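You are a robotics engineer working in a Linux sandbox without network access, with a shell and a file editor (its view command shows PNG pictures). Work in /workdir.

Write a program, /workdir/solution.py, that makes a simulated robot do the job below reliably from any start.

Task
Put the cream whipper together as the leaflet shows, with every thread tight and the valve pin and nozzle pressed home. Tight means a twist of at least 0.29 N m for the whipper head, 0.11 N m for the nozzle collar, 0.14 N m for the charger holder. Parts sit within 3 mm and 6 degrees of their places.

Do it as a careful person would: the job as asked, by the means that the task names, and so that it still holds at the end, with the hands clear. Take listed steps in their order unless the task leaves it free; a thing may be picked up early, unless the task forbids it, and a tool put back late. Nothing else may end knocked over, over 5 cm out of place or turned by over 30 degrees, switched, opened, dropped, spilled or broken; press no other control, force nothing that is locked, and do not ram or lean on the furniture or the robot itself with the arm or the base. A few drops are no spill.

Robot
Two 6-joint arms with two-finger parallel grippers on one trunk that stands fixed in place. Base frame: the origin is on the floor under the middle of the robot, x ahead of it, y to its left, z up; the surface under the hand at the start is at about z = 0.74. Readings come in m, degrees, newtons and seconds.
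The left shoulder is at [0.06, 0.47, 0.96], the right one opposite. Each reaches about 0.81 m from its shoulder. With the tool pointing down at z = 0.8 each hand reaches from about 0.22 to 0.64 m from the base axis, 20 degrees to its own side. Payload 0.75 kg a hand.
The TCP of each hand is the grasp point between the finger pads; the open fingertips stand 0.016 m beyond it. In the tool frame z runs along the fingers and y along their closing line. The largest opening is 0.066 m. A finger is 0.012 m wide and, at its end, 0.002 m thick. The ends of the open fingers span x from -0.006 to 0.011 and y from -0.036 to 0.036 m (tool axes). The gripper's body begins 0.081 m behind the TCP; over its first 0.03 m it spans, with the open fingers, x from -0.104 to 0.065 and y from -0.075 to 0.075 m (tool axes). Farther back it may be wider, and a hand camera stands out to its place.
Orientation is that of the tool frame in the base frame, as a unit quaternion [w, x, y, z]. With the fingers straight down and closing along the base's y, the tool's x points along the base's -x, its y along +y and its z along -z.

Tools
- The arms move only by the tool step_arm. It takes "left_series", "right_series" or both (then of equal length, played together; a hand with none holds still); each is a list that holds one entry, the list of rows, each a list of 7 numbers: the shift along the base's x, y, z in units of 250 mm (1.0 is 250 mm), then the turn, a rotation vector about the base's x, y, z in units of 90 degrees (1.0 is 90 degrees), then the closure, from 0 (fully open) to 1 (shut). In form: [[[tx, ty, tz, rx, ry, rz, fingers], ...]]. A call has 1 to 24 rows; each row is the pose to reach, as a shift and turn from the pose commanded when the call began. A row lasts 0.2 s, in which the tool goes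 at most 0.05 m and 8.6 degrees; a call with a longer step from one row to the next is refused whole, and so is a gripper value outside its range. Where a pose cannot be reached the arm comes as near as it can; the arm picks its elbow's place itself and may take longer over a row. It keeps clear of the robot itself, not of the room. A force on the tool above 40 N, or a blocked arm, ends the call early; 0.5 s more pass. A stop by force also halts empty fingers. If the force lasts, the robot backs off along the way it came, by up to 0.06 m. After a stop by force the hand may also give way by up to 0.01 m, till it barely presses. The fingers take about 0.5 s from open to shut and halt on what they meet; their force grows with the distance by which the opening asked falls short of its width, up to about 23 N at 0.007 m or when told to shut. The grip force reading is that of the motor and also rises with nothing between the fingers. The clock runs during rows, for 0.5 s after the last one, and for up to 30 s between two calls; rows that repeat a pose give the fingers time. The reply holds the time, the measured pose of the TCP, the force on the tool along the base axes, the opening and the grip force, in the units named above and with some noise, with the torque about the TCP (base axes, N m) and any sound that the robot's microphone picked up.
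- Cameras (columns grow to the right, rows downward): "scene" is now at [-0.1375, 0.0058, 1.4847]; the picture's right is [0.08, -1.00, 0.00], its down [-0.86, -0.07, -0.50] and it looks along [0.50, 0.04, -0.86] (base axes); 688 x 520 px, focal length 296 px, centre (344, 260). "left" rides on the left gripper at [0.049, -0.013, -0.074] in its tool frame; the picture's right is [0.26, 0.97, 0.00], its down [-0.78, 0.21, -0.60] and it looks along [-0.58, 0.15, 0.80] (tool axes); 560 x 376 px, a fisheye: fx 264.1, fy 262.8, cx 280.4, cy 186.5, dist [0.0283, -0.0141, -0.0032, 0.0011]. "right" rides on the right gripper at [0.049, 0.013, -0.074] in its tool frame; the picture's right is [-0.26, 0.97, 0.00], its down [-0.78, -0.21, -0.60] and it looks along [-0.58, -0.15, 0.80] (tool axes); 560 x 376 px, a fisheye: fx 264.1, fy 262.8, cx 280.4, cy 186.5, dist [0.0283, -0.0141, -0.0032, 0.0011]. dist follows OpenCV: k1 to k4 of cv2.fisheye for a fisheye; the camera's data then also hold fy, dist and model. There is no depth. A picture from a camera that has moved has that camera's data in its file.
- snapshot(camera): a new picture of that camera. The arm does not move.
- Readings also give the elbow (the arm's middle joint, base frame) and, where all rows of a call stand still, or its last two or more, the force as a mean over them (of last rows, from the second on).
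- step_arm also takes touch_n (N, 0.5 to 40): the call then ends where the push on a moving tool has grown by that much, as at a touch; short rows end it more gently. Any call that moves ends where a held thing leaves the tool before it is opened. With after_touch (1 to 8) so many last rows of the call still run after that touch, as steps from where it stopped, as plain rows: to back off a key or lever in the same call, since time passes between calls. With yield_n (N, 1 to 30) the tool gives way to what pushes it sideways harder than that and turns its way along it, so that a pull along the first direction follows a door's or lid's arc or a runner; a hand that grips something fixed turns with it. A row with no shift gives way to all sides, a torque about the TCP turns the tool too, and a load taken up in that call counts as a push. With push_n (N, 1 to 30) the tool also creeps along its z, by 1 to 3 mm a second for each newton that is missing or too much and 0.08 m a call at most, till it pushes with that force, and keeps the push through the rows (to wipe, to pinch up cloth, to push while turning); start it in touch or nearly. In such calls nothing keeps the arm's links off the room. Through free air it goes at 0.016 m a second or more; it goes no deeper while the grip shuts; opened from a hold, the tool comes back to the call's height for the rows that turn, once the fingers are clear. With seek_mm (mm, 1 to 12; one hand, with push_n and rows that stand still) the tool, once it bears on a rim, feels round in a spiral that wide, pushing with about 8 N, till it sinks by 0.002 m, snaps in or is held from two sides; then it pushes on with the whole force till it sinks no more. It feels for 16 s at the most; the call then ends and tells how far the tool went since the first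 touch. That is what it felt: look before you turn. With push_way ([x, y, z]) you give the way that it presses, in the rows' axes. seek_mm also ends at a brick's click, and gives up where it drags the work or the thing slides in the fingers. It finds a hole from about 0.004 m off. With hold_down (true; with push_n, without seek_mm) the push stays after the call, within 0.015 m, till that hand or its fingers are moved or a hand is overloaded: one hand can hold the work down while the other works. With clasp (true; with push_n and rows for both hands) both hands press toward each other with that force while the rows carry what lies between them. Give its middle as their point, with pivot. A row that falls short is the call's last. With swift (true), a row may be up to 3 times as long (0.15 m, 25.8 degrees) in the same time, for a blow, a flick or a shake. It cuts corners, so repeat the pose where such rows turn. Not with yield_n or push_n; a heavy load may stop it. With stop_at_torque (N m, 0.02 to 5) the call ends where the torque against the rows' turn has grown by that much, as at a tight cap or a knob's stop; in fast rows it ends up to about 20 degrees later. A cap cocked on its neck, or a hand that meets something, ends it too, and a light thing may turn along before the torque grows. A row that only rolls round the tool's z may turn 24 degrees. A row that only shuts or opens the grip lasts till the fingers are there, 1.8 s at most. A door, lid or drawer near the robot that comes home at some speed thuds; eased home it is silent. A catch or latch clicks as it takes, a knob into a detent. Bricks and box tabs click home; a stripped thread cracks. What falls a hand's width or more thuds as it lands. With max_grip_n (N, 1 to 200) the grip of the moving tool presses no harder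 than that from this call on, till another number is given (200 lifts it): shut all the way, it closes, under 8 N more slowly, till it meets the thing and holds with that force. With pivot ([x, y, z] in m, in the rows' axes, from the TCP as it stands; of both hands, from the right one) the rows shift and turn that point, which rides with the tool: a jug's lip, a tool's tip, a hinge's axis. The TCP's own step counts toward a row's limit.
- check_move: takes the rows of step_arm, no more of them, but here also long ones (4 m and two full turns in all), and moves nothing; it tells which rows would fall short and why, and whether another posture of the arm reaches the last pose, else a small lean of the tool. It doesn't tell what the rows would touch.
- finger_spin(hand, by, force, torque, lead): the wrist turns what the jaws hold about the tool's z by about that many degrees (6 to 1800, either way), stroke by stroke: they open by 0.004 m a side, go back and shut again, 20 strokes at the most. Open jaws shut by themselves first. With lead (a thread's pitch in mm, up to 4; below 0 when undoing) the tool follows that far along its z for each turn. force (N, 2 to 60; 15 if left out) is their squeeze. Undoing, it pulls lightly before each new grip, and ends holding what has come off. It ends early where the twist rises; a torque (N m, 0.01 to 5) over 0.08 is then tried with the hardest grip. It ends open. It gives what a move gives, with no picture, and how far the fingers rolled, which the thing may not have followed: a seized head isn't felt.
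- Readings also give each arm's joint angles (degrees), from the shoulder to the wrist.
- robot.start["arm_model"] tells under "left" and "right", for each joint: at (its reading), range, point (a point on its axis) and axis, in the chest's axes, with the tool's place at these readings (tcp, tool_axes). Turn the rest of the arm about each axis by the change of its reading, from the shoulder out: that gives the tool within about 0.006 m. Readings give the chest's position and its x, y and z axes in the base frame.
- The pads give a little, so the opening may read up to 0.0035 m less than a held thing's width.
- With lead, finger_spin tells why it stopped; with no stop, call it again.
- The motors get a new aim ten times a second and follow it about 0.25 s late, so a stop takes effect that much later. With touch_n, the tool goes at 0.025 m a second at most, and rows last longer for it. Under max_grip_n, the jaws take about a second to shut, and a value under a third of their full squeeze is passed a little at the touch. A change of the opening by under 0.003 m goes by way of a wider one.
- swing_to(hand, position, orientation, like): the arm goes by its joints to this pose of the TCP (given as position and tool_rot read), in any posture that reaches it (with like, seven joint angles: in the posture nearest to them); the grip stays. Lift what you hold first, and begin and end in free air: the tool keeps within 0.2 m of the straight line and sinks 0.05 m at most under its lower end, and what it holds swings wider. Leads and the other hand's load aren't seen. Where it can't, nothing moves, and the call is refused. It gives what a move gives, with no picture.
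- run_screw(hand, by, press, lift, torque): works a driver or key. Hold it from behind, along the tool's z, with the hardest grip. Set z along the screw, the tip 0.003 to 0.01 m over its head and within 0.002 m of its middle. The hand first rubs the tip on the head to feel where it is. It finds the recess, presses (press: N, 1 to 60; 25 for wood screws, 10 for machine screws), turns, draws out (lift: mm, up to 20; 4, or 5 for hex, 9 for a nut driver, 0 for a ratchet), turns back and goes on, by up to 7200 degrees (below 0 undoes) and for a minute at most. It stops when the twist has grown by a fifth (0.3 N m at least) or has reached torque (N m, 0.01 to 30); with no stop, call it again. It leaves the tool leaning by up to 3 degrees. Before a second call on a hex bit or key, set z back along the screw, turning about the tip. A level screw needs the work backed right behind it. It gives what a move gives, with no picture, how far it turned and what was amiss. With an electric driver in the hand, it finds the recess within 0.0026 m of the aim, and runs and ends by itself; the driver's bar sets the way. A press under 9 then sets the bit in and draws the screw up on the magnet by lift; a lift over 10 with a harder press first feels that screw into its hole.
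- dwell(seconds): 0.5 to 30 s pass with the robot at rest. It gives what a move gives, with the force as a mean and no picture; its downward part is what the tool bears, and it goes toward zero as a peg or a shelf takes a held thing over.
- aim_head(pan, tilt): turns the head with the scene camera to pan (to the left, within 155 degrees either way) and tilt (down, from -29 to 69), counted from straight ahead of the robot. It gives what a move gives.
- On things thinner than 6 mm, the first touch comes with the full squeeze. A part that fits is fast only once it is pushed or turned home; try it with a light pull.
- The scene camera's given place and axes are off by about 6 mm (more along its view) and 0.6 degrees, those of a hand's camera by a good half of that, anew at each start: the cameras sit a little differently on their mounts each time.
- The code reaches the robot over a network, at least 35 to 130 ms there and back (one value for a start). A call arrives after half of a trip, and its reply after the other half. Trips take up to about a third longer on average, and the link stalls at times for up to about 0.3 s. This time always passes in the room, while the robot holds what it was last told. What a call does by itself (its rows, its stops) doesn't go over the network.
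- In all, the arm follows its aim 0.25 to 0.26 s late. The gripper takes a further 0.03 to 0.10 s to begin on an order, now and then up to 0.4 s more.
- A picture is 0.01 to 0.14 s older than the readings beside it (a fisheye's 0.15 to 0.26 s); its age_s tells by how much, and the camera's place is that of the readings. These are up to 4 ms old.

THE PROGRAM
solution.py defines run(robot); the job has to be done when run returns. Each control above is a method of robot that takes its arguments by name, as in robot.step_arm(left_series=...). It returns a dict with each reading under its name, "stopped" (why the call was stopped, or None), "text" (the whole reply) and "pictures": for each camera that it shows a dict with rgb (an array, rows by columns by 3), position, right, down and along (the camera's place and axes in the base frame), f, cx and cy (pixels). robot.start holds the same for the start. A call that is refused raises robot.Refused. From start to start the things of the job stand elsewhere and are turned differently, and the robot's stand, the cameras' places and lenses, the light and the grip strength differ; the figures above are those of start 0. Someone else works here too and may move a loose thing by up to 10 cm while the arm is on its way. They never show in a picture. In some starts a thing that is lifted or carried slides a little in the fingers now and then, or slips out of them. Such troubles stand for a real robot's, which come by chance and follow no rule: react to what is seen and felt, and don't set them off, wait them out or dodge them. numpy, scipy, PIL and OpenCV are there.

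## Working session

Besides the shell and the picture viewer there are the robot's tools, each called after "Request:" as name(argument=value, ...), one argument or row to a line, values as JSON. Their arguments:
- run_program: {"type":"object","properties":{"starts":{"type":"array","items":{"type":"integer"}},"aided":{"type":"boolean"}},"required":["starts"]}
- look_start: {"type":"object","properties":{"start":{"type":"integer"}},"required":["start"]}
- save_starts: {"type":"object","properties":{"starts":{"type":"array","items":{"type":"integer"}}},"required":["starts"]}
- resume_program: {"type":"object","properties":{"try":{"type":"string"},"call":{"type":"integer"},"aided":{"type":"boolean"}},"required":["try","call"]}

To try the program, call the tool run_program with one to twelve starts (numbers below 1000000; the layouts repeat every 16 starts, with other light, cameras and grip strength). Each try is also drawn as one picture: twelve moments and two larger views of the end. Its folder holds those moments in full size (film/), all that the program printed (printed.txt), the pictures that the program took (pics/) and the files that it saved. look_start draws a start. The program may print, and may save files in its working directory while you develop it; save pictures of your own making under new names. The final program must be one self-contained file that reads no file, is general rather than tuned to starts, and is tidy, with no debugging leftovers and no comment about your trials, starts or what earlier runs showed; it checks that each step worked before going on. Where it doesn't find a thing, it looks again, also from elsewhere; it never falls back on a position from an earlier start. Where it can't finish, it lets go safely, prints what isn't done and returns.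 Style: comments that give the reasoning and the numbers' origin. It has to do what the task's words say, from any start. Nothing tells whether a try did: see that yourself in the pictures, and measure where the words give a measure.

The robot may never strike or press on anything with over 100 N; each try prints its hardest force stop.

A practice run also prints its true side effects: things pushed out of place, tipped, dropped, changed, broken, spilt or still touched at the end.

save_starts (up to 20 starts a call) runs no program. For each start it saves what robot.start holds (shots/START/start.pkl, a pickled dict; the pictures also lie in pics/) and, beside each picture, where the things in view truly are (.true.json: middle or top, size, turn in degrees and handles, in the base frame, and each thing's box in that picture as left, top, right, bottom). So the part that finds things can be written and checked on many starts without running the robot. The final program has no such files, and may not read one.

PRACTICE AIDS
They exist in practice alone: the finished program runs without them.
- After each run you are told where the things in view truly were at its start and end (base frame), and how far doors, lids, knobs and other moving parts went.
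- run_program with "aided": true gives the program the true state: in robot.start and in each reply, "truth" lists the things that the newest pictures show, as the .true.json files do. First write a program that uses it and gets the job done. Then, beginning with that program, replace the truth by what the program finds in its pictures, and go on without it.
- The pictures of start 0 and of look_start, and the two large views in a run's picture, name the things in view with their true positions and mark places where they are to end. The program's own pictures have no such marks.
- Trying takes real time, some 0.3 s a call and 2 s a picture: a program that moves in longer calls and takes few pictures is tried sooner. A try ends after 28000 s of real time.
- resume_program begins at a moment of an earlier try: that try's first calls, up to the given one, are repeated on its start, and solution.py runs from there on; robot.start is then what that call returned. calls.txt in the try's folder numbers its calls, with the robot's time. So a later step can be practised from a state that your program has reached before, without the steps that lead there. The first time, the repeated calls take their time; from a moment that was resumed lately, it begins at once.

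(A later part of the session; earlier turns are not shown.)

View /workdir/pics/a.png

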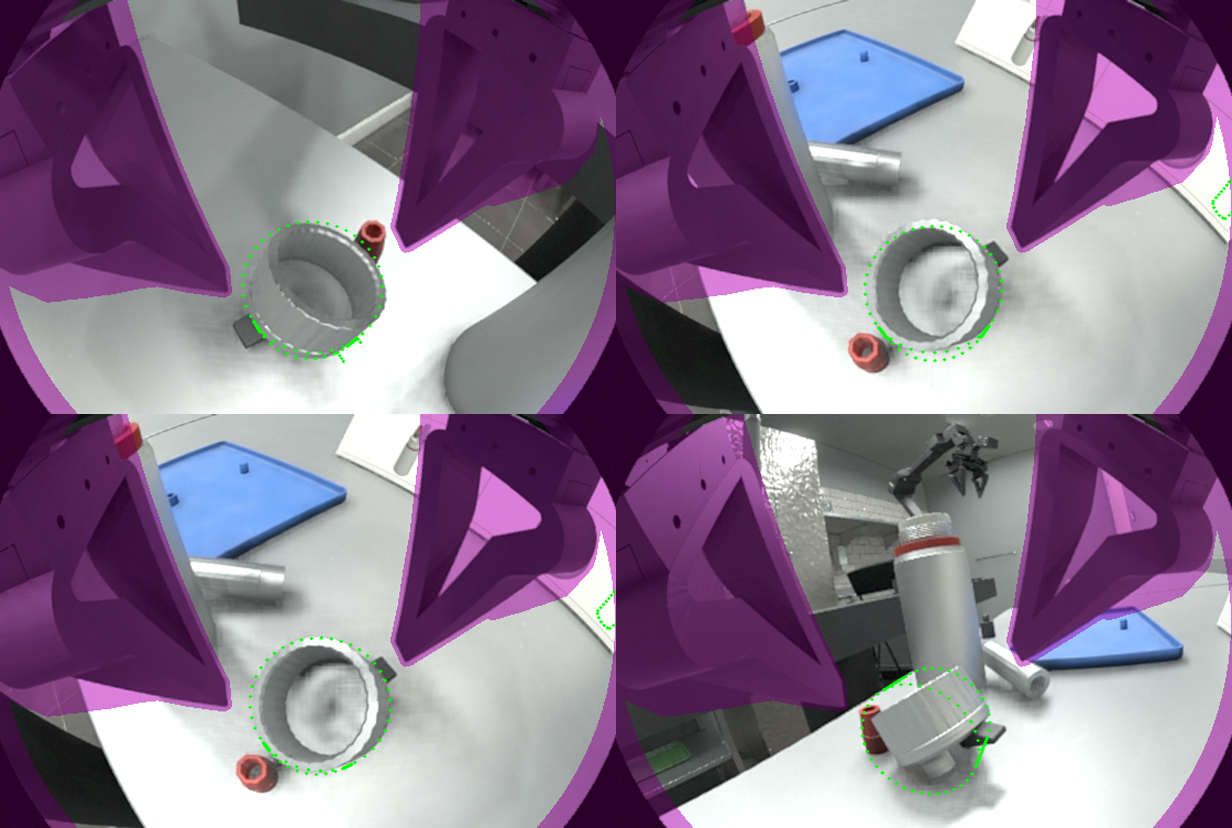

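```bash
cd /workdir; cmp solution.py dev/final_032.py && echo same; wc -l solution.py dev/src/*.py; ls runs | tail -20
```

```text
same
  2224 solution.py
   186 dev/src/10_kin.py
   209 dev/src/20_shapes.py
   131 dev/src/25_picture.py
   259 dev/src/30_world.py
   177 dev/src/35_find.py
   155 dev/src/40_drive.py
   238 dev/src/50_arm.py
   388 dev/src/60_hands.py
   481 dev/src/70_job.py
  4448 total
031_start92
031_start93
031_start94
031_start95
031_start96
031_start97
031_start98
031_start99
032_start104
032_start105
032_start106
032_start107
032_start108
032_start109
032_start110
032_start111
032_start112
032_start113
032_start114
032_start94
```

```bash
cd /workdir/dev; cat src/70_job.py
```

```text
# ---------------------------------------------------------------------------------------------
# The job.
# ---------------------------------------------------------------------------------------------

class Seat:
    """Where a part goes, in mm in the frame of the part that bears it.

    On its way down the part's foot passes the `rims`, comes to `rest`, and is pressed or
    screwed `home`. A thread has the `twist` (N m) that the task asks for.
    """

    def __init__(self, base, aside, rims, rest, home, twist=None):
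        self.base, self.aside, self.twist = base, aside * MM, twist
        self.rims, self.rest, self.home = np.array(rims) * MM, rest * MM, home * MM


SEATS = {  # in the leaflet's order
    "gasket": Seat("bottle", 0, [151.3], 130, 130),
    "sieve": Seat("bottle", 0, [151.3], 128, 128),
    "head": Seat("bottle", 0, [159.5], 144, 138, twist=0.29),
    "pin": Seat("head", OUTLET, [41.7], 39, 34),
    "collar": Seat("head", OUTLET, [56, 41.7], 38, 33, twist=0.11),
    "nozzle": Seat("collar", 0, [38.5], 32, 28),
    "holder": Seat("head", INLET, [44.4], 39, 33, twist=0.14),
}
# A hand's camera sees a strip 0.16 m deep and 0.6 m wide: how far from the front edge, and its y.
STRIPS = {"left": [(0.28, 0.25), (0.08, 0.25), (0, 0.12)],
          "right": [(0, -0.1), (0.08, -0.15), (0.22, -0.15), (0.22, -0.4), (0.05, -0.4)]}
ROLL = 165 * DEG  # the wrist rolls 175 degrees either way
TILTS = (0, np.pi / 2, np.pi)  # upright, lying and upside down
ATTEMPTS = 8


class Job:
    """The right hand assembles. The left one hands it far parts, and holds the bottle."""

    def __init__(self, robot):
        self.link = Link(robot)
        self.world = World(self.link)
        self.left, self.right = (Hand(self.world, hand) for hand in HANDS)
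        self.hands = self.right, self.left
        self.front = None  # the x of the table's front edge, as the scene camera sees it
        self.done = []

    # -- looking round ----------------------------------------------------------------------------

    def views(self):
        """Pictures of the whole table: the scene camera's, then some from each hand."""
        world = self.world
        self.left.park()
        self.right.park()
        self.link.call("aim_head", pan=0, tilt=55)
        scene = Picture("scene", self.link.call("snapshot", camera="scene")["pictures"]["scene"])
        world.prepare(scene)
        if self.front is None:
            finder = Finder(world, [scene])
            world.put("tray", "table", finder.tray(), spread(0, 2, 5, 0))
            world.fit(scene, "tray")
            world.stand("leaflet", finder.leaflet(), 8)
            self.front = finder.front()
        world.loosen("tray", spread(0, 1, 3, 0))
        taken = []
        for hand in (self.left, self.right):
            tray = world.pose("tray")[:3, 3]
            # Three rolls over the tray show the joints' offsets; the others cover the table.
            aims = [(tray, yaw) for yaw in (0, 80, -80)] + [
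                (np.r_[self.front + ahead, y, tray[2]], 0) for ahead, y in STRIPS[hand.hand]]
            for point, yaw in aims:
                point = point + world.random.uniform(-0.02, 0.02, 3) * [1, 1, 0]
                try:
                    hand.gaze(point, 0.3, (yaw + np.arange(-20, 21, 10)) * DEG, SHAPES)
                except Trouble:
                    continue
                picture = hand.snapshot()
                world.fit(picture, "tray")
                taken.append((picture, inverse(world.pose("tray")) @ picture.pose))
            hand.park()
        world.aim(scene)
        for picture, from_tray in taken:
            picture.pose = world.pose("tray") @ from_tray
        return [scene] + [picture for picture, _ in taken]

    def survey(self):
        """Finds the bottle and every part that is not on it, however it stands or lies."""
        world = self.world
        # A part that was missed once on its seat may only have moved with the bottle.
        stack = [name for name in world.riders("bottle") if world.missed[name] < 2]
        loose = [name for name in PARTS[1:] if name not in stack]
        last = {name: world.local(name) for name in PARTS
                if world.parent.get(name) == "table" and not world.missed[name]}
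        for name in loose:
            world.parent.pop(name, None)
        if "bottle" in world.parent:
            world.stand("bottle", world.pose("bottle"), 4)
        # The head makes the bottle 4 cm taller, and all that follows it another 6.
        world.unseen = (SHAPES["bottle"].height + 0.04 * ("head" in stack)
                        + 0.06 * ("collar" in stack))
        try:
            finder = Finder(world, self.views())
        finally:
            world.unseen = 0
        # The robot's deck may hide the first 4 cm of the table from the scene camera.
        within_reach = (self.front - 0.013, self.front + 0.467), (-0.6, 0.5)
        finder.identify(["bottle"] + loose, within_reach, last)

    # -- making room ------------------------------------------------------------------------------

    def loose(self):
        """The parts, other than the bottle, that are on the table or the tray."""
        return [name for name in PARTS[1:] if self.world.parent[name] == "table"]

    def place(self, name):
        return self.world.pose(name)[:3, 3]

    def free_spots(self, name):
        """Spots on the table or the tray with room for this part, and how much room."""
        world, radius = self.world, SHAPES[name].radius
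        spots = sheet((self.front + 0.035 + radius, self.front + 0.3), (-0.55, 0.3), (0, 0), 0.01)
        spots[:, 2] = world.ground(spots)
        spots = carry(world.pose("table"), spots)
        room = Room(world, "left", world.riders(name)).distances(spots + 5 * MM * UP) - radius
        return spots[room > 0.012], room[room > 0.012]

    def bottle_costs(self, spots):
        """How ill these spots suit the work; from 9 on they don't do at all.

        The right hand reaches the holder's top up to 0.5 m from its shoulder, the level left
        one the bottle up to 0.725 m from its own. A hand needs 0.12 m beside the bottle.
        """
        crowd = sum(np.maximum(0.12 - apart(spots, self.place(name)), 0) for name in self.loose())
        right, left = (apart(spots, hand.chain.shoulder) for hand in self.hands)
        beyond = np.maximum(right - 0.5, left - 0.725)
        return (4 * crowd + np.maximum(0.68 - left, 0) + 0.3 * (self.world.ground(spots) > 0)
                + 15 * np.maximum(beyond + 0.012, 0) + 9 * (beyond > 0))

    def spots(self, name, shun="bottle"):
        """Where to move a part, best first: to where the right hand works from straight above.

        Failing that, an upright part must at least get nearer, and any other just room to turn.
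        """
        spots, room = self.free_spots(name)
        moved = apart(spots, self.place(name))
        if name == "bottle":
            costs = self.bottle_costs(spots) + 0.3 * moved
        else:
            reach, now = (apart(at, self.right.chain.shoulder) for at in (spots, self.place(name)))
            near = np.minimum(apart(spots, self.place("bottle")), apart(spots, self.place(shun)))
            costs = (moved - 4 * np.minimum(room, 0.04) + 3 * np.maximum(0.125 - near, 0)
                     + np.maximum(reach - 0.5, 0) + reach * (reach > 0.555))
            useless = (moved < 0.03) | (reach > max(0.555, now - 0.05))
            costs += 9 * ((reach < 0.28) | (near < 0.09) | useless)
        fallen = self.world.pose(name)[2, 2] < 0.9
        return spots[[k for k in np.argsort(costs) if costs[k] < 9 or fallen]]

    @staticmethod
    def reached(hand, spots, count=40):
        """The first few of these spots that are near the arm and lie 3 cm from each other."""
        spots, kept = spots[apart(spots, hand.chain.shoulder) < 0.68], []
        while len(spots) and len(kept) < count:
            kept.append(spots[0])
            spots = spots[apart(spots, spots[0]) > 0.029]
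        return kept

    def resting(self, hand, grip, tool, spot, tilt):
        """The best pose at this spot, `tilt` from upright, for a part held with `tool`, or None."""
        R = max((rot_exp(way * tilt * unit(tool[:3, 1] * [1, 1, 0])) for way in (1, -1)),
                key=lambda R: -(R @ tool[:3, 2])[2])
        poses = [SHAPES[grip.name].resting(spot, rot_z(heading) @ R) for heading in ROUND]
        if tilt:  # a hand that leans 45 degrees one way, then the other, turns it a quarter further
            leans = np.array([-1, 1]) * (tilt - np.pi / 4)
            poses = [P for P in poses if any(
                taker.plan(grip, leans, P=P) for taker in {hand, self.right})]
        return hand.placing(grip, tool, poses, 0.03)

    def set_down(self, hand, spots, tilts):
        for tilt, spot in product(tilts, spots):
            P = self.resting(hand, hand.held, hand.in_hand(), spot, tilt)
            if P is not None:
                return hand.put_down(P)
        raise Trouble(f"the {hand.held.name} cannot be set down as it is held")

    def relocate(self, name, spots):
        """Moves a part to one of these spots, as near to upright as can be. False if it can't."""
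        world = self.world
        grips = [CAPPED if name == world.parent["head"] else GRIPS[name]]
        P = world.pose(name)
        tilts = TILTS[:1 + (P[2, 2] < 0.9) + (P[2, 2] < -0.5)]
        for tilt, grip, hand in product(tilts, grips + [CONE] * (name == "nozzle"), self.hands):
            ways = [hand.plan(grip, [lean]) for lean in ROUND if abs(abs(lean) - tilt) < 50 * DEG]
            tools = [(way, hand.grip_pose(grip, *way)[0]) for way in ways if way]
            reached = self.reached(hand, spots)
            # Leaning the hand by 15 degrees counts as much as eight places down the list. So does
            # having the camera, 30 degrees off the fingers, look along the part: that shows little.
            tries = [(k + 30 * lean_of(T) + 8 * (abs(np.sin(way[1] - 30 * DEG)) < 0.4),
                      way, inverse(P) @ T, spot)
                     for way, T in tools for k, spot in enumerate(reached)]
            for _, way, tool, spot in sorted(tries, key=first):
                if self.resting(hand, grip, tool, spot, tilt) is not None:
                    (self.left if hand is self.right else self.right).park()
                    if hand.take(grip, way):
                        hand.lift()
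                        self.set_down(hand, [spot] + reached, [tilt])
                    hand.park()
                    return True
        return False

    def shift(self, name, spots):
        """Moves a part toward these spots, or else one of the neighbours that hem it in."""
        if self.relocate(name, spots):
            return
        here = self.place(name)
        far = {other: apart(self.place(other), here) for other in self.loose() + ["bottle"]}
        for other in sorted(far, key=lambda other: (other == "bottle", far[other])):
            if 0 < far[other] < 0.13:
                spots = self.spots(other, name)
                if self.relocate(other, spots[apart(spots, here) > far[other] + 0.02]):
                    return
        raise Trouble(f"neither hand can move the {name}")

    def arrange(self, name):
        """Has the bottle stand where both hands reach it, with a way in for the left one."""
        for _ in range(8):
            foot, spots = self.place("bottle"), self.spots("bottle")
            # A bare bottle is moved for a clear gain, one with its head on only out of need.
            gain = self.bottle_costs(foot) - min(self.bottle_costs(spots), default=9)
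            worth = 0.15 if "head" in self.loose() else 9.1
            if self.world.pose("bottle")[2, 2] < 0.9:
                self.shift("bottle", spots)
            elif gain > worth and self.relocate("bottle", spots):
                continue
            elif not SEATS[name].twist or self.left.way_in(foot, [name]) is not None:
                return
            else:
                # The left hand's body passes 44 mm over the table, so only taller parts matter.
                tall = [part for part in ("holder", "head", "collar", "sieve", "nozzle")
                        if part in self.loose() and part != name]
                part = next((part for k, part in enumerate(tall) if self.left.way_in(
                    foot, [name] + tall[:k + 1]) is not None), "bottle")
                spots = self.spots(part)
                self.shift(part, spots[apart(spots, foot) > 0.02] if part == "bottle"
                           else spots[spots[:, 1] < foot[1]])
        raise Trouble("there is no room to work in")

    def fetch(self, name):
        """Gets a part into the right hand. One with a thread must lie on the wrist's axis."""
        leans = np.array([0] if SEATS[name].twist else [0, -15]) * DEG
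        for _ in range(10):
            way = self.world.pose(name)[2, 2] > 0.9 and self.right.plan(GRIPS[name], leans)
            if not way:
                self.shift(name, self.spots(name))
            elif self.right.take(GRIPS[name], way):
                return self.right.lift()
        raise Trouble(f"the right hand cannot get at the {name}")

    # -- assembling -------------------------------------------------------------------------------

    def target(self, name, height):
        seat = SEATS[name]
        return pose(carry(self.world.pose(seat.base), [seat.aside, 0, height]))

    def height(self, name):
        return (inverse(self.world.pose(SEATS[name].base)) @ self.world.pose(name))[2, 3]

    def wound(self, T):
        """How much of the right wrist's clockwise roll is used up in this pose."""
        q = self.right.joints(T, 0)
        return 0 if q is None else q[5] + ROLL

    def insert(self, name):
        """Takes the held part down over or into its seat, and again if it catches on a rim."""
        hand, seat = self.right, SEATS[name]
        top = self.target(name, seat.rims[0])
        poses = [top @ pose(R=rot_z(yaw)) for yaw in ROUND]
        P = hand.placing(hand.held, hand.in_hand(), poses, 0.03,
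                         lambda P, T: self.wound(T) if seat.twist else 0)
        if P is None:
            raise Trouble(f"the right hand cannot bring the {name} to its seat")
        hand.bring(P, 0.03)
        hand.look(name, seat.base)
        gripped = hand.in_hand()
        # The gasket, with 1 mm of play, looks 0.4 mm nearer to the camera than it is.
        lead = 0.4 * MM * (name == "gasket") * hand.pose()[:3, 0] * [1, 1, 0]
        for _ in range(7):
            hand.settle(hand.tool_for(self.target(name, seat.rims[0] + 0.01)), 1.5 * MM)
            hand.look(name, seat.base)
            if hand.swivel(gripped) > 12 * DEG or (seat.twist and not hand.centred()):
                raise Trouble(f"the {name} has slid in the fingers")
            if all(self.passes(name, rim, lead) for rim in seat.rims):
                hand.lower(self.target(name, seat.rest))
                hand.feel()
                hand.look(name)
                if self.height(name) < seat.rest + max(2.5 * MM, (seat.rims[-1] - seat.rest) / 5):
                    return self.attach(name)
            # The same move would miss much the same way again, so the next one aims against that.
            P, top = self.world.pose(name), self.target(name, seat.rims[0])
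            miss = (carry(P, hand.held.middle) - top[:3, 3]) * [1, 1, 0]
            lead = np.clip(lead - 0.6 * miss, -1.5 * MM, 1.5 * MM)
            # A cocked part would lever the bottle over if the hand turned before it is clear.
            low = carry(P, SHAPES[name].hull)[:, 2].min()
            hand.line(shifted(hand.pose(), UP * max(0, top[2, 3] + 6 * MM - low)), 0.003)
            hand.look(name, seat.base)
        raise Trouble(f"the {name} does not go into its seat")

    def passes(self, name, rim, lead):
        """Takes the held part through a rim.

        One that catches there stays high and pushes back, or it swivels in the fingers.
        """
        hand, before = self.right, self.right.in_hand()
        hand.dip(shifted(self.target(name, rim), lead), 4 * MM, 4 * MM)
        hand.look(name, SEATS[name].base)
        stuck = self.height(name) > rim - 1.3 * MM and hand.drive.force[2] > 5
        return not stuck and hand.swivel(before) < (1.5 if SHAPES[name].radius > 0.02 else 4) * DEG

    def attach(self, name):
        """From now on the part rides on its seat's axis."""
        world, seat = self.world, SEATS[name]
        local = inverse(world.pose(seat.base)) @ world.pose(name)
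        world.put(name, seat.base, pose([seat.aside, 0, local[2, 3]], rot_z(yaw_of(local))),
                  spread(0.3, 3, 0.3, 2))

    def sink(self, name, depth):
        """Notes that a part on its seat may have gone down by about this much."""
        world, seat = self.world, SEATS[name]
        local = world.local(name)
        world.put(name, seat.base, shifted(local, -UP * min(depth, local[2, 3] - seat.home)),
                  spread(0.3, 3, 0.3, 2))

    def press(self, name):
        """Presses harder step by step; the catch takes 10 to 16 N. True once it has been heard.

        A part that has swivelled between the pads jams. A new grip across the last one rights it.
        """
        hand = self.right
        for again in range(4):
            if again:
                closing = hand.pose()[:3, 1]
                hand.let_go()
                self.retake(name, lambda T: 2 * abs(T[:3, 1] @ closing))
            for push in (8, 13, 18, 22, 26):
                if "snap" not in self.link.heard:
                    hand.drive.bear(push, 2)
            self.sink(name, SEATS[name].rest - SEATS[name].home)
            if "snap" in self.link.heard:
                return True
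        return False

    def stroke(self, name, push, limit):
        """Turns the held part clockwise as far as the wrist goes. True if it has met resistance."""
        drive, world = self.right.drive, self.world
        drive.bear(push, 2)
        start, stop = drive.q[5], None
        while not stop and drive.q[5] < ROLL - 25 * DEG:
            if not self.left.held and drive.force[2] < push - 1.5:
                drive.bear(push, 3)
            angle = min(90 * DEG, ROLL - 20 * DEG - drive.q[5])
            stop = drive.roll(angle, 4 * DEG, stop_at_torque=limit)
        turned = drive.q[5] - start
        world.base[name] = world.base[name] @ pose(R=rot_z(-turned))
        self.sink(name, 1.7 * MM * turned / (2 * np.pi))
        if stop and "torque grew" not in stop:
            self.right.check(stop)
        return bool(stop)

    def tighten(self, name):
        """Turns on in small steps. True once the twist is safely over what the task asks.

        The reading holds the wrist's friction, 0.03 N m and up to a third of the load.
        """
        drive, asked = self.right.drive, SEATS[name].twist
        twists = [0, 0]
        while (np.mean(twists[-3:]) < 1.6 * asked + 0.03 and drive.q[5] < ROLL + 5 * DEG
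               and len(twists) < 36):
            self.right.check(drive.roll(1.5 * DEG, 0.5 * DEG))
            twists.append(drive.twist)
        drive.roll(-drive.twist / 0.15 * DEG, DEG)  # the wrist gives 1 degree for 0.15 N m
        return np.convolve(twists, np.ones(3) / 3).max() > 1.3 * asked + 0.03

    def regrip(self, name):
        """Winds the wrist back for another stroke."""
        if SHAPES[name].bulges:  # the fingers have to pass over the head's lever
            self.right.let_go()
            self.retake(name, self.wound)
        else:
            self.right.rewind(-ROLL)

    def retake(self, name, cost):
        """Grips a part that is on its seat, in the tool pose that costs least."""
        hand, grip = self.right, GRIPS[name]
        for _ in range(3):
            way = hand.plan(grip, [0], cost)
            if way and hand.take(grip, way):
                return
        raise Trouble(f"the right hand cannot get at the {name}")

    def screw(self, name):
        """One stroke starts the thread, with a push that keeps the bottle from turning along."""
        limit = 0.7 * SEATS[name].twist
        if not self.left.held:
            self.stroke(name, 12, limit)
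            # If it has turned along a little all the same, that was about the part's axis.
            self.world.loosen("bottle", spread(yaw=10), self.place(name))
            self.right.drive.bear(10, 2)
            self.left.hold()
        for _ in range(10):  # the longest thread takes five strokes
            self.regrip(name)
            if self.stroke(name, 6, limit) and self.tighten(name):
                self.right.drive.bear(10, 2)
                return self.left.withdraw()
        raise Trouble(f"the {name} does not get tight")

    def mount(self, name):
        """Does one step of the leaflet, or what is left of it, and checks it in a picture."""
        world, hand, seat = self.world, self.right, SEATS[name]
        self.arrange(name)
        if world.parent[name] == seat.base:
            self.retake(name, self.wound)
        else:
            self.link.heard = ""
            self.fetch(name)
            self.insert(name)
        if seat.twist:
            self.screw(name)
        felt = seat.twist or (seat.home < seat.rest and self.press(name))
        hand.let_go()
        hand.examine(name)
        # One picture tells a height to about 2.5 mm; a tight thread or a catch says more.
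        if abs(self.height(name) - seat.home) > (4 if felt else 2.5) * MM:
            raise Trouble(f"the {name} is not home")

    # -- the whole --------------------------------------------------------------------------------

    def free_hands(self):
        """Sets down what is being carried, and takes the hands away from everything else.

        The left one goes first, so that the right one still steadies the bottle.
        """
        for hand in (self.left, self.right):
            if hand.carries() and hand.drive.width > hand.held.width / 2:
                name = hand.held.name
                with suppress(Trouble):  # it may be as high as the arm goes
                    hand.line(shifted(hand.pose(), 0.03 * UP))
                free = self.free_spots(name)[0]
                free = free[np.argsort(apart(free, self.place(name)))]
                spots = self.reached(hand, self.spots(name), 20) + self.reached(hand, free)
                self.set_down(hand, spots, TILTS)
            hand.withdraw()

    def do(self):
        """Each step gets several attempts, with a fresh look round after each that fails."""
        fresh = False
        for name in SEATS:
            for attempt in range(ATTEMPTS):
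                try:
                    if attempt:
                        self.free_hands()
                    if attempt or not fresh:
                        self.survey()
                        fresh = True
                    self.mount(name)
                    self.done.append(name)
                    break
                except Trouble as why:
                    print(f"{name}: {why}")
            else:
                return


def run(robot):
    job = Job(robot)
    job.do()
    missing = [name for name in SEATS if name not in job.done]
    for _ in range(ATTEMPTS):
        try:
            job.free_hands()
            break
        except Trouble as why:
            print(why)
    print("Not done: " + ", ".join(missing) if missing else "The cream whipper is assembled.")
```

```bash
cd /workdir/dev; cat src/60_hands.py
```

```text
# ---------------------------------------------------------------------------------------------
# What one hand does: take a part, set it down, lower it into a seat, hold the bottle.
# ---------------------------------------------------------------------------------------------

TIP = 16.5 * MM  # the fingertips stand this far beyond the TCP


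class Grip:
    """A way to hold a part: the pads lie on it from `low` to `high`, `width` apart (mm)."""

    def __init__(self, name, low, high, width):
        self.name = name
        self.low, self.high, self.width = low * MM, high * MM, width * MM
        self.middle = UP * (self.low + self.high) / 2
        self.opening = min(OPEN, self.width + 14 * MM)

    def tool(self, yaw, lean):
        """The tool's pose in the part's frame: the pads are always square to the part's axis."""
        R = rot_z(yaw) @ DOWN @ rot_y(lean)
        # Fingers that come from the side reach 7 mm past the axis, or it would squeeze out.
        past = (self.high - self.low) / 2 * abs(np.cos(lean)) + 7 * MM * abs(np.sin(lean))
        return pose(self.middle - R[:, 2] * (TIP - past), R)


GRIPS = {grip.name: grip for grip in (
    Grip("bottle", 140, 151, 47.5), Grip("gasket", 0.5, 7.4, 59.4), Grip("sieve", 24, 31, 46.6),
    Grip("head", 14, 29, 60), Grip("pin", 12, 21, 12), Grip("collar", 14, 27, 24),
    Grip("nozzle", 3, 12.6, 18.4), Grip("holder", 65, 78, 24.8))}
# The left hand holds the bottle from the side. At this height its body passes over the small
# parts and under the turning right hand.
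WAIST = Grip("bottle", 106, 118, 66)
CAPPED = Grip("bottle", 152, 167, 60)  # once the head is screwed on, the bottle is carried by that
CONE = Grip("nozzle", 17, 25, 17.2)  # this keeps leaning fingertips above the tray's rim


class Hand(Arm):
    def __init__(self, world, hand):
        super().__init__(world, hand)
        self.held = None  # the grip in which a part is held
        self.failed = []  # the (name, attitude) of each grip that did not get its part

    def carries(self):
        return self.held is not None and self.world.parent[self.held.name] == self.hand

    def doubt(self, name, times):
        """Allows for a part having slid in the fingers, or its stack having been nudged."""
        world = self.world
        if world.parent[name] == self.hand:
            pads = carry(world.local(name), self.held.middle)
            play = np.array([0.2 * DEG, DEG, 0.5 * DEG, MM, 0.1 * MM, MM])
            world.loosen(name, times * play, pads)
        else:
            world.loosen(world.lowest(name), times * spread(0, 2, 1.5, 0))

    def look(self, *needed, skip=()):
        """Takes a picture and matches all known things to it; those named must be found."""
        world, picture = self.world, self.snapshot()
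        for name in needed:
            self.doubt(name, 1)
        eye = picture.pose[:3, 3]
        names = sorted(set(world.things()) - {"leaflet", *skip}, key=lambda name: (
            np.linalg.norm(world.pose(name)[:3, 3] - eye) / (SHAPES[name].radius + 0.02)))
        shares = {name: world.fit(picture, name) for name in names}
        for name in needed:
            seen = max(shares[part] for part in world.riders(name)) >= FITS
            if not (seen or self.regain(picture, name)):
                raise Trouble(f"the {name} is not where it was")
        return picture

    def regain(self, picture, name):
        """Searches more widely. A held part that has met something swivels between the pads."""
        world = self.world
        if world.parent[name] != self.hand:
            self.doubt(name, 4)
            return world.fit(picture, name) >= FITS

        def enter(local):
            world.put(name, self.hand, local, spread())
            self.doubt(name, 4)

        local = world.local(name)
        pads = pose(carry(local, self.held.middle))
        # Something fits by chance among many poses, so a swivel has to fit clearly better.
        options = [(0.15 * (a != 0) + abs(a) / 400,
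                    pads @ pose(R=rot_y(a * DEG)) @ inverse(pads) @ local)
                   for a in sorted(range(-60, 61, 10), key=abs)]
        return world.choose(picture, name, options, enter)

    def examine(self, name):
        """Finds from close by how a part stands and is turned. True if it is as was thought.

        From afar a lying part looks much the same end for end, and the head's round edges fit
        whichever way its lever points. Shares differ by some 0.06 by chance, so a part only
        counts as newly fallen, or as upside down, if that fits better by twice as much.
        """
        world, shape = self.world, SHAPES[name]
        before, local, parent = world.pose(name), world.local(name), world.parent[name]
        poses = [local @ pose(R=rot_z(yaw)) for yaw in (ROUND if shape.bulges else [0])]
        options = [(0.12 * (P[2, 2] < -0.5), P) for P in poses]
        world.missed[name] += 1
        if parent == "table":
            if abs(local[2, 2]) < 0.5:
                options.append((0.03, local @ pose(2 * shape.middle, rot_y(np.pi))))
            others = TUMBLED if local[2, 2] > 0.5 else UPRIGHT + TUMBLED
            options += [(0.12 * (R[2, 2] < 0.5), shape.resting(carry(local, shape.middle), R))
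                        for R in others if shape.stays(R)]
            enter = partial(world.stand, name, doubt=6)
        else:
            enter = partial(world.put, name, parent, doubt=spread(0.3, 8, 0.3, 2))
        if len(options) == 1:
            self.look(name)
        else:
            self.doubt(name, 3)  # under the head's twist, the bottle rolls up to 10 mm in its hold
            picture = self.look(skip=world.riders(world.lowest(name)))
            if not world.choose(picture, name, options, enter):
                raise Trouble(f"the {name} is not where it was")
        del world.missed[name]
        return np.linalg.norm(twist_between(before, world.pose(name))[:3]) < 12 * DEG

    def best(self, options, grip):
        """Of these (cost, tool pose, way back, tag), the cheapest that is in reach and has room."""
        gaps, found = None, []
        for cost, T, back, tag in sorted(options, key=first):
            if found and cost > min(found)[0]:
                break
            joints = [self.joints(shifted(T, shift), 8 * DEG)
                      for shift in (0, back / 2, back, -0.04 * T[:3, 2])]
            if all(q is not None for q in joints):
                if not gaps:
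                    room = Room(self.world, self.hand, gripped=grip.name)
                    gaps = [self.clearance(room, width) for width in (grip.width, grip.opening)]
                least = min(gaps[0](joints[0]), *map(gaps[1], joints))
                if least > 1.5 * MM:
                    cost += 30 * max(0, 0.015 - least) + 0.05 * abs(joints[0] - self.drive.q).sum()
                    found.append((cost, len(found), tag))
        return min(found)[2] if found else None

    # -- taking ---------------------------------------------------------------------------------

    def grip_pose(self, grip, yaw, lean, P=None):
        """Where the tool must be for this grip, and the way back from it that frees the view."""
        P = self.world.pose(grip.name) if P is None else P
        T = P @ grip.tool(yaw, lean)
        hull = carry(P, self.world.hull(grip.name))[:, 2]
        tips = carry(T, self.hand_points(grip.width)[:2 * len(FINGER)])[:, 2].min()
        T = shifted(T, UP * max(0, hull.min() + 0.5 * MM - tips))
        return T, T[:3, 2] * (hull.max() + 0.02 - tips) / min(T[2, 2], -0.5)

    def plan(self, grip, leans, cost=lambda T: 0, P=None):
        """The best (yaw, lean) for taking a part from where it is, or from P; or None."""
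        options, P = [], self.world.pose(grip.name) if P is None else P
        outward = unit((P[:3, 3] - self.chain.shoulder) * [1, 1, 0])
        for way in product(ROUND, leans):
            R = P[:3, :3] @ grip.tool(*way)[:3, :3]
            if R[2, 2] < -np.cos(55 * DEG) and abs(R[2, 1]) < np.sin(10 * DEG):
                T, back = self.grip_pose(grip, *way, P)
                # The arm strays most toward and from its shoulder, so a wide part is best
                # gripped across that line.
                narrow = (grip.width > 0.055) * abs(R[:, 1] @ outward)
                tried = sum(name == grip.name and np.linalg.norm(rot_log(R @ Q.T)) < 25 * DEG
                            for name, Q in self.failed)
                price = 2 * lean_of(T) + 0.5 * narrow + 0.6 * tried + cost(T)
                options.append((price, T, back, way))
        return self.best(options, grip)

    def take(self, grip, way):
        """Comes from above, looks twice on the way and shuts the fingers on the part.

        Returns False instead if the part turns out to lie so that this grip does not suit it.
        """
        name, drive = grip.name, self.drive
        self.travel(self.joints(shifted(*self.grip_pose(grip, *way)), 0))
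        if not self.examine(name):
            return False
        drive.grip(grip.opening)
        self.failed.append((name, self.pose()[:3, :3]))
        for _ in range(3):
            for height in (12 * MM, 4 * MM):
                T = self.grip_pose(grip, *way)[0]
                depth = grip.high - grip.low if abs(way[1]) < 20 * DEG else grip.width
                self.settle(shifted(T, -T[:3, 2] * (depth + height)), height / 5 + 0.4 * MM)
                if height > 10 * MM:
                    self.look(name)
            self.line(T, 0.005, free=False)
            # Coming up short means that a finger has landed on something: never push on.
            if (T[:3, 3] - self.pose()[:3, 3]) @ T[:3, 2] < 4 * MM:
                break
        else:
            raise Trouble(f"the fingers do not get round the {name}")
        self.shut(grip, T)
        self.failed.pop()
        return True

    def shut(self, grip, T):
        """Grips at T. The fingers centre themselves along their closing line, and deep is safe."""
        for _ in range(4):
            miss = carry(inverse(self.pose()), T[:3, 3]) / MM
            if np.linalg.norm((miss + [0, 0, 0.6]) / [1.2, 2, 1.8]) < 1:
                break
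            self.line(T, free=False)
        self.drive.grip(0)
        self.held = grip
        self.feel()

    def rewind(self, roll):
        """Opens round an upright part, rolls the wrist to this reading and grips anew."""
        grip, drive = self.held, self.drive

        def around():
            P, R = self.world.pose(grip.name), self.pose()[:3, :3]
            return pose(carry(P, grip.tool(0, 0)[:3, 3]), turn_onto(R[:, 2], -P[:3, 2]) @ R)

        drive.bear(0)
        drive.grip(grip.width + 10 * MM)
        self.line(shifted(around(), 5 * MM * UP))
        self.check(drive.roll(roll - drive.q[5], 20 * DEG))
        self.look(grip.name)
        self.line(around())
        self.shut(grip, around())

    def feel(self):
        # The pads give by up to 3.5 mm.
        if not -4.5 * MM < self.drive.width - self.held.width < 1.5 * MM:
            grip, self.held = self.held, None
            raise Trouble(f"the {grip.name} is not in the grip")

    def lift(self):
        """Once the pads have shut on a part, it lies midway between them and square to them."""
        world, grip = self.world, self.held
        local = inverse(self.pose()) @ world.pose(grip.name)
        pads = carry(local, grip.middle) * [1, 0, 1]
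        R = turn_onto(local[:3, 2], unit(local[:3, 2] * [1, 0, 1])) @ local[:3, :3]
        world.put(grip.name, self.hand, pose(pads - R @ grip.middle, R), spread())
        world.loosen(grip.name, np.array([0.7 * DEG, DEG, 2 * DEG, 0, 0.4 * MM, 0]), pads)
        self.line(shifted(self.pose(), 0.025 * UP))
        self.feel()
        self.look(grip.name)

    # -- placing --------------------------------------------------------------------------------

    def placing(self, grip, tool, poses, rise, cost=lambda P, T: 0):
        """Of these poses for a part held with `tool`, the one that suits the arm best, or None."""
        options = [(cost(P, P @ tool), P @ tool, rise * UP, P) for P in poses]
        return self.best(options, grip)

    def in_hand(self):
        """The tool's pose in the held part's frame."""
        return inverse(self.world.local(self.held.name))

    def swivel(self, before):
        """How far the held part's axis has tipped in the fingers since `in_hand` gave `before`."""
        return np.arccos(min(1, before[2, :3] @ self.in_hand()[2, :3]))

    def centred(self):
        """Whether the held part would turn about its own axis as the wrist rolls."""
        local = self.world.local(self.held.name)
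        return np.hypot(*local[:2, 3]) < 3.5 * MM and local[2, 2] < -np.cos(3.5 * DEG)

    def bring(self, P, rise, **options):
        self.travel(self.joints(shifted(P @ self.in_hand(), rise * UP), 0), **options)
        self.feel()

    def tool_for(self, P):
        """The tool's pose that brings the held part's axis to P's, turned as little as can be."""
        now = self.world.pose(self.held.name)
        return pose(P[:3, 3], turn_onto(now[:3, 2], P[:3, 2]) @ now[:3, :3]) @ self.in_hand()

    def dip(self, P, above, below):
        """Takes the held part's foot down through P, which is a rim, within about 0.3 mm.

        Every joint that moves adds some 0.6 mm of chance. So the base and the wrist first take
        out the sideways error one by one, and then the shoulder alone makes the way down.
        """
        drive, T = self.drive, self.tool_for(P)
        through = self.straight(T)[-1]
        lever = np.linalg.norm((T[:3, 3] - self.chain.shoulder)[:2])
        start = shifted(T, self.chain.jacobian(through)[3:, 1] * -above / lever)
        self.settle(start, 1.2 * MM)
        foot = self.world.local(self.held.name)[:3, 3]
        for _ in range(8):
            J, here = self.chain.jacobian(drive.q), self.pose()
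            J = (J[3:] - skew(here[:3, :3] @ foot) @ J[:3])[:, [0, 1, 4]]
            turns = np.linalg.solve(J, P[:3, 3] - carry(here, foot)) * [1, 0, 1]
            turns *= abs(turns) * np.linalg.norm(J, axis=0) > 0.3 * MM
            if not turns.any():
                break
            self.check(drive.follow([drive.q, drive.q + [turns[0], 0, 0, 0, turns[2], 0]]))
        depth = carry(self.pose(), foot)[2] - P[2, 3] + below
        self.check(drive.follow([drive.q, drive.q + np.eye(6)[1] * depth / lever], 0.003, False))

    def lower(self, P):
        """Lowers the held part toward P till it is there or rests; returns the height left."""
        stalls = 0
        for _ in range(20):
            height = self.world.pose(self.held.name)[2, 3] - P[2, 3]
            if height < 0.3 * MM or stalls == 2:
                break
            step = min(height + 1.5 * MM, 5 * MM)  # blocked, 5 mm press with about 9 N
            self.line(self.tool_for(shifted(P, UP * (height - step))), 0.003, free=False)
            sunk = height + P[2, 3] - self.world.pose(self.held.name)[2, 3]
            stalls = stalls + 1 if sunk < 0.25 * step else 0
        return height

    def put_down(self, P):
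        """Sets the held part down in this pose on the table or the tray."""
        world, name = self.world, self.held.name
        self.bring(P, 0.025, margin=0.018, low=True)
        with suppress(Trouble):  # what is felt between the pads can be set down by feel as well
            self.look(name)
        self.settle(self.tool_for(shifted(P, 6 * MM * UP)), 1.5 * MM)
        self.lower(P)
        world.hand_over(name, "table")
        world.stand(name, world.local(name), 1.5)
        self.let_go()
        self.examine(name)

    def let_go(self):
        """Takes the load off, opens a little and draws back till the part is in view."""
        grip, self.held = self.held, None
        self.drive.bear(0)
        self.drive.grip(min(OPEN, grip.width + 10 * MM))
        T = self.pose()
        hull = carry(inverse(T) @ self.world.pose(grip.name), self.world.hull(grip.name))
        self.line(shifted(T, -T[:3, 2] * (TIP - hull[:, 2].min() + 0.018)), 0.008)
        self.drive.grip(OPEN)

    # -- holding the bottle -----------------------------------------------------------------------

    @staticmethod
    def beside(foot, heading, back):
        """The level tool pose, camera below, with the bottle's axis `back` beyond the TCP."""
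        R = rot_z(heading) @ rot_y(-90 * DEG) @ DOWN
        return pose(foot + WAIST.middle - back * R[:, 2], R)

    def way_in(self, foot, gone=()):
        """The best heading for holding a bottle that stands at `foot`, or None."""
        room = Room(self.world, self.hand, [*self.world.riders("bottle"), *gone])
        gap = self.clearance(room, OPEN)
        straight = np.arctan2(*(foot - self.chain.shoulder)[1::-1])
        options = []
        for turn in np.arange(-40, 41, 10) * DEG:
            joints = [self.joints(self.beside(foot, straight + turn, back), 4 * DEG, bend=-1)
                      for back in (0.005, 0.04, 0.08)]
            if all(q is not None for q in joints):
                least = min(gap(q) for q in joints)
                if least > 3 * MM:
                    options.append((abs(turn) + 60 * max(0, 0.015 - least), straight + turn))
        return min(options)[1] if options else None

    def hold(self):
        """Grips the bottle, which the other hand keeps still: it fills the open fingers."""
        world = self.world
        heading = self.way_in(world.pose("bottle")[:3, 3])
        if heading is None:
            raise Trouble(f"the {self.hand} hand has no way to the bottle")

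        def beside(back):
            return self.beside(world.pose("bottle")[:3, 3], heading, back)

        self.park(level=True)
        self.travel(self.joints(beside(0.08), 0), 0.02)
        for _ in range(3):
            for back in (0.05, 0.03):
                self.look("bottle")
                self.settle(beside(back))
            self.line(beside(0.005), 0.003, free=False)
            if self.miss(beside(0.005)) < 5 * MM:
                self.drive.grip(0)
                self.held = WAIST
                return self.feel()
            self.line(beside(0.06), 0.005)
        raise Trouble("the fingers do not get round the bottle")

    def withdraw(self):
        """Opens the fingers, whatever they hold, draws straight back and parks."""
        self.held = None
        self.drive.grip(min(OPEN, self.drive.width + 10 * MM))
        for back in (0.075, 0.04, 0.02):
            T = self.pose()
            T = shifted(T, -back * T[:3, 2])
            if T[2, 3] < 1.1 and self.joints(T) is not None:
                with suppress(Trouble):  # the way to the parking place may be free all the same
                    self.line(T, 0.005)
                break
        self.drive.grip(OPEN)
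        self.park()
```

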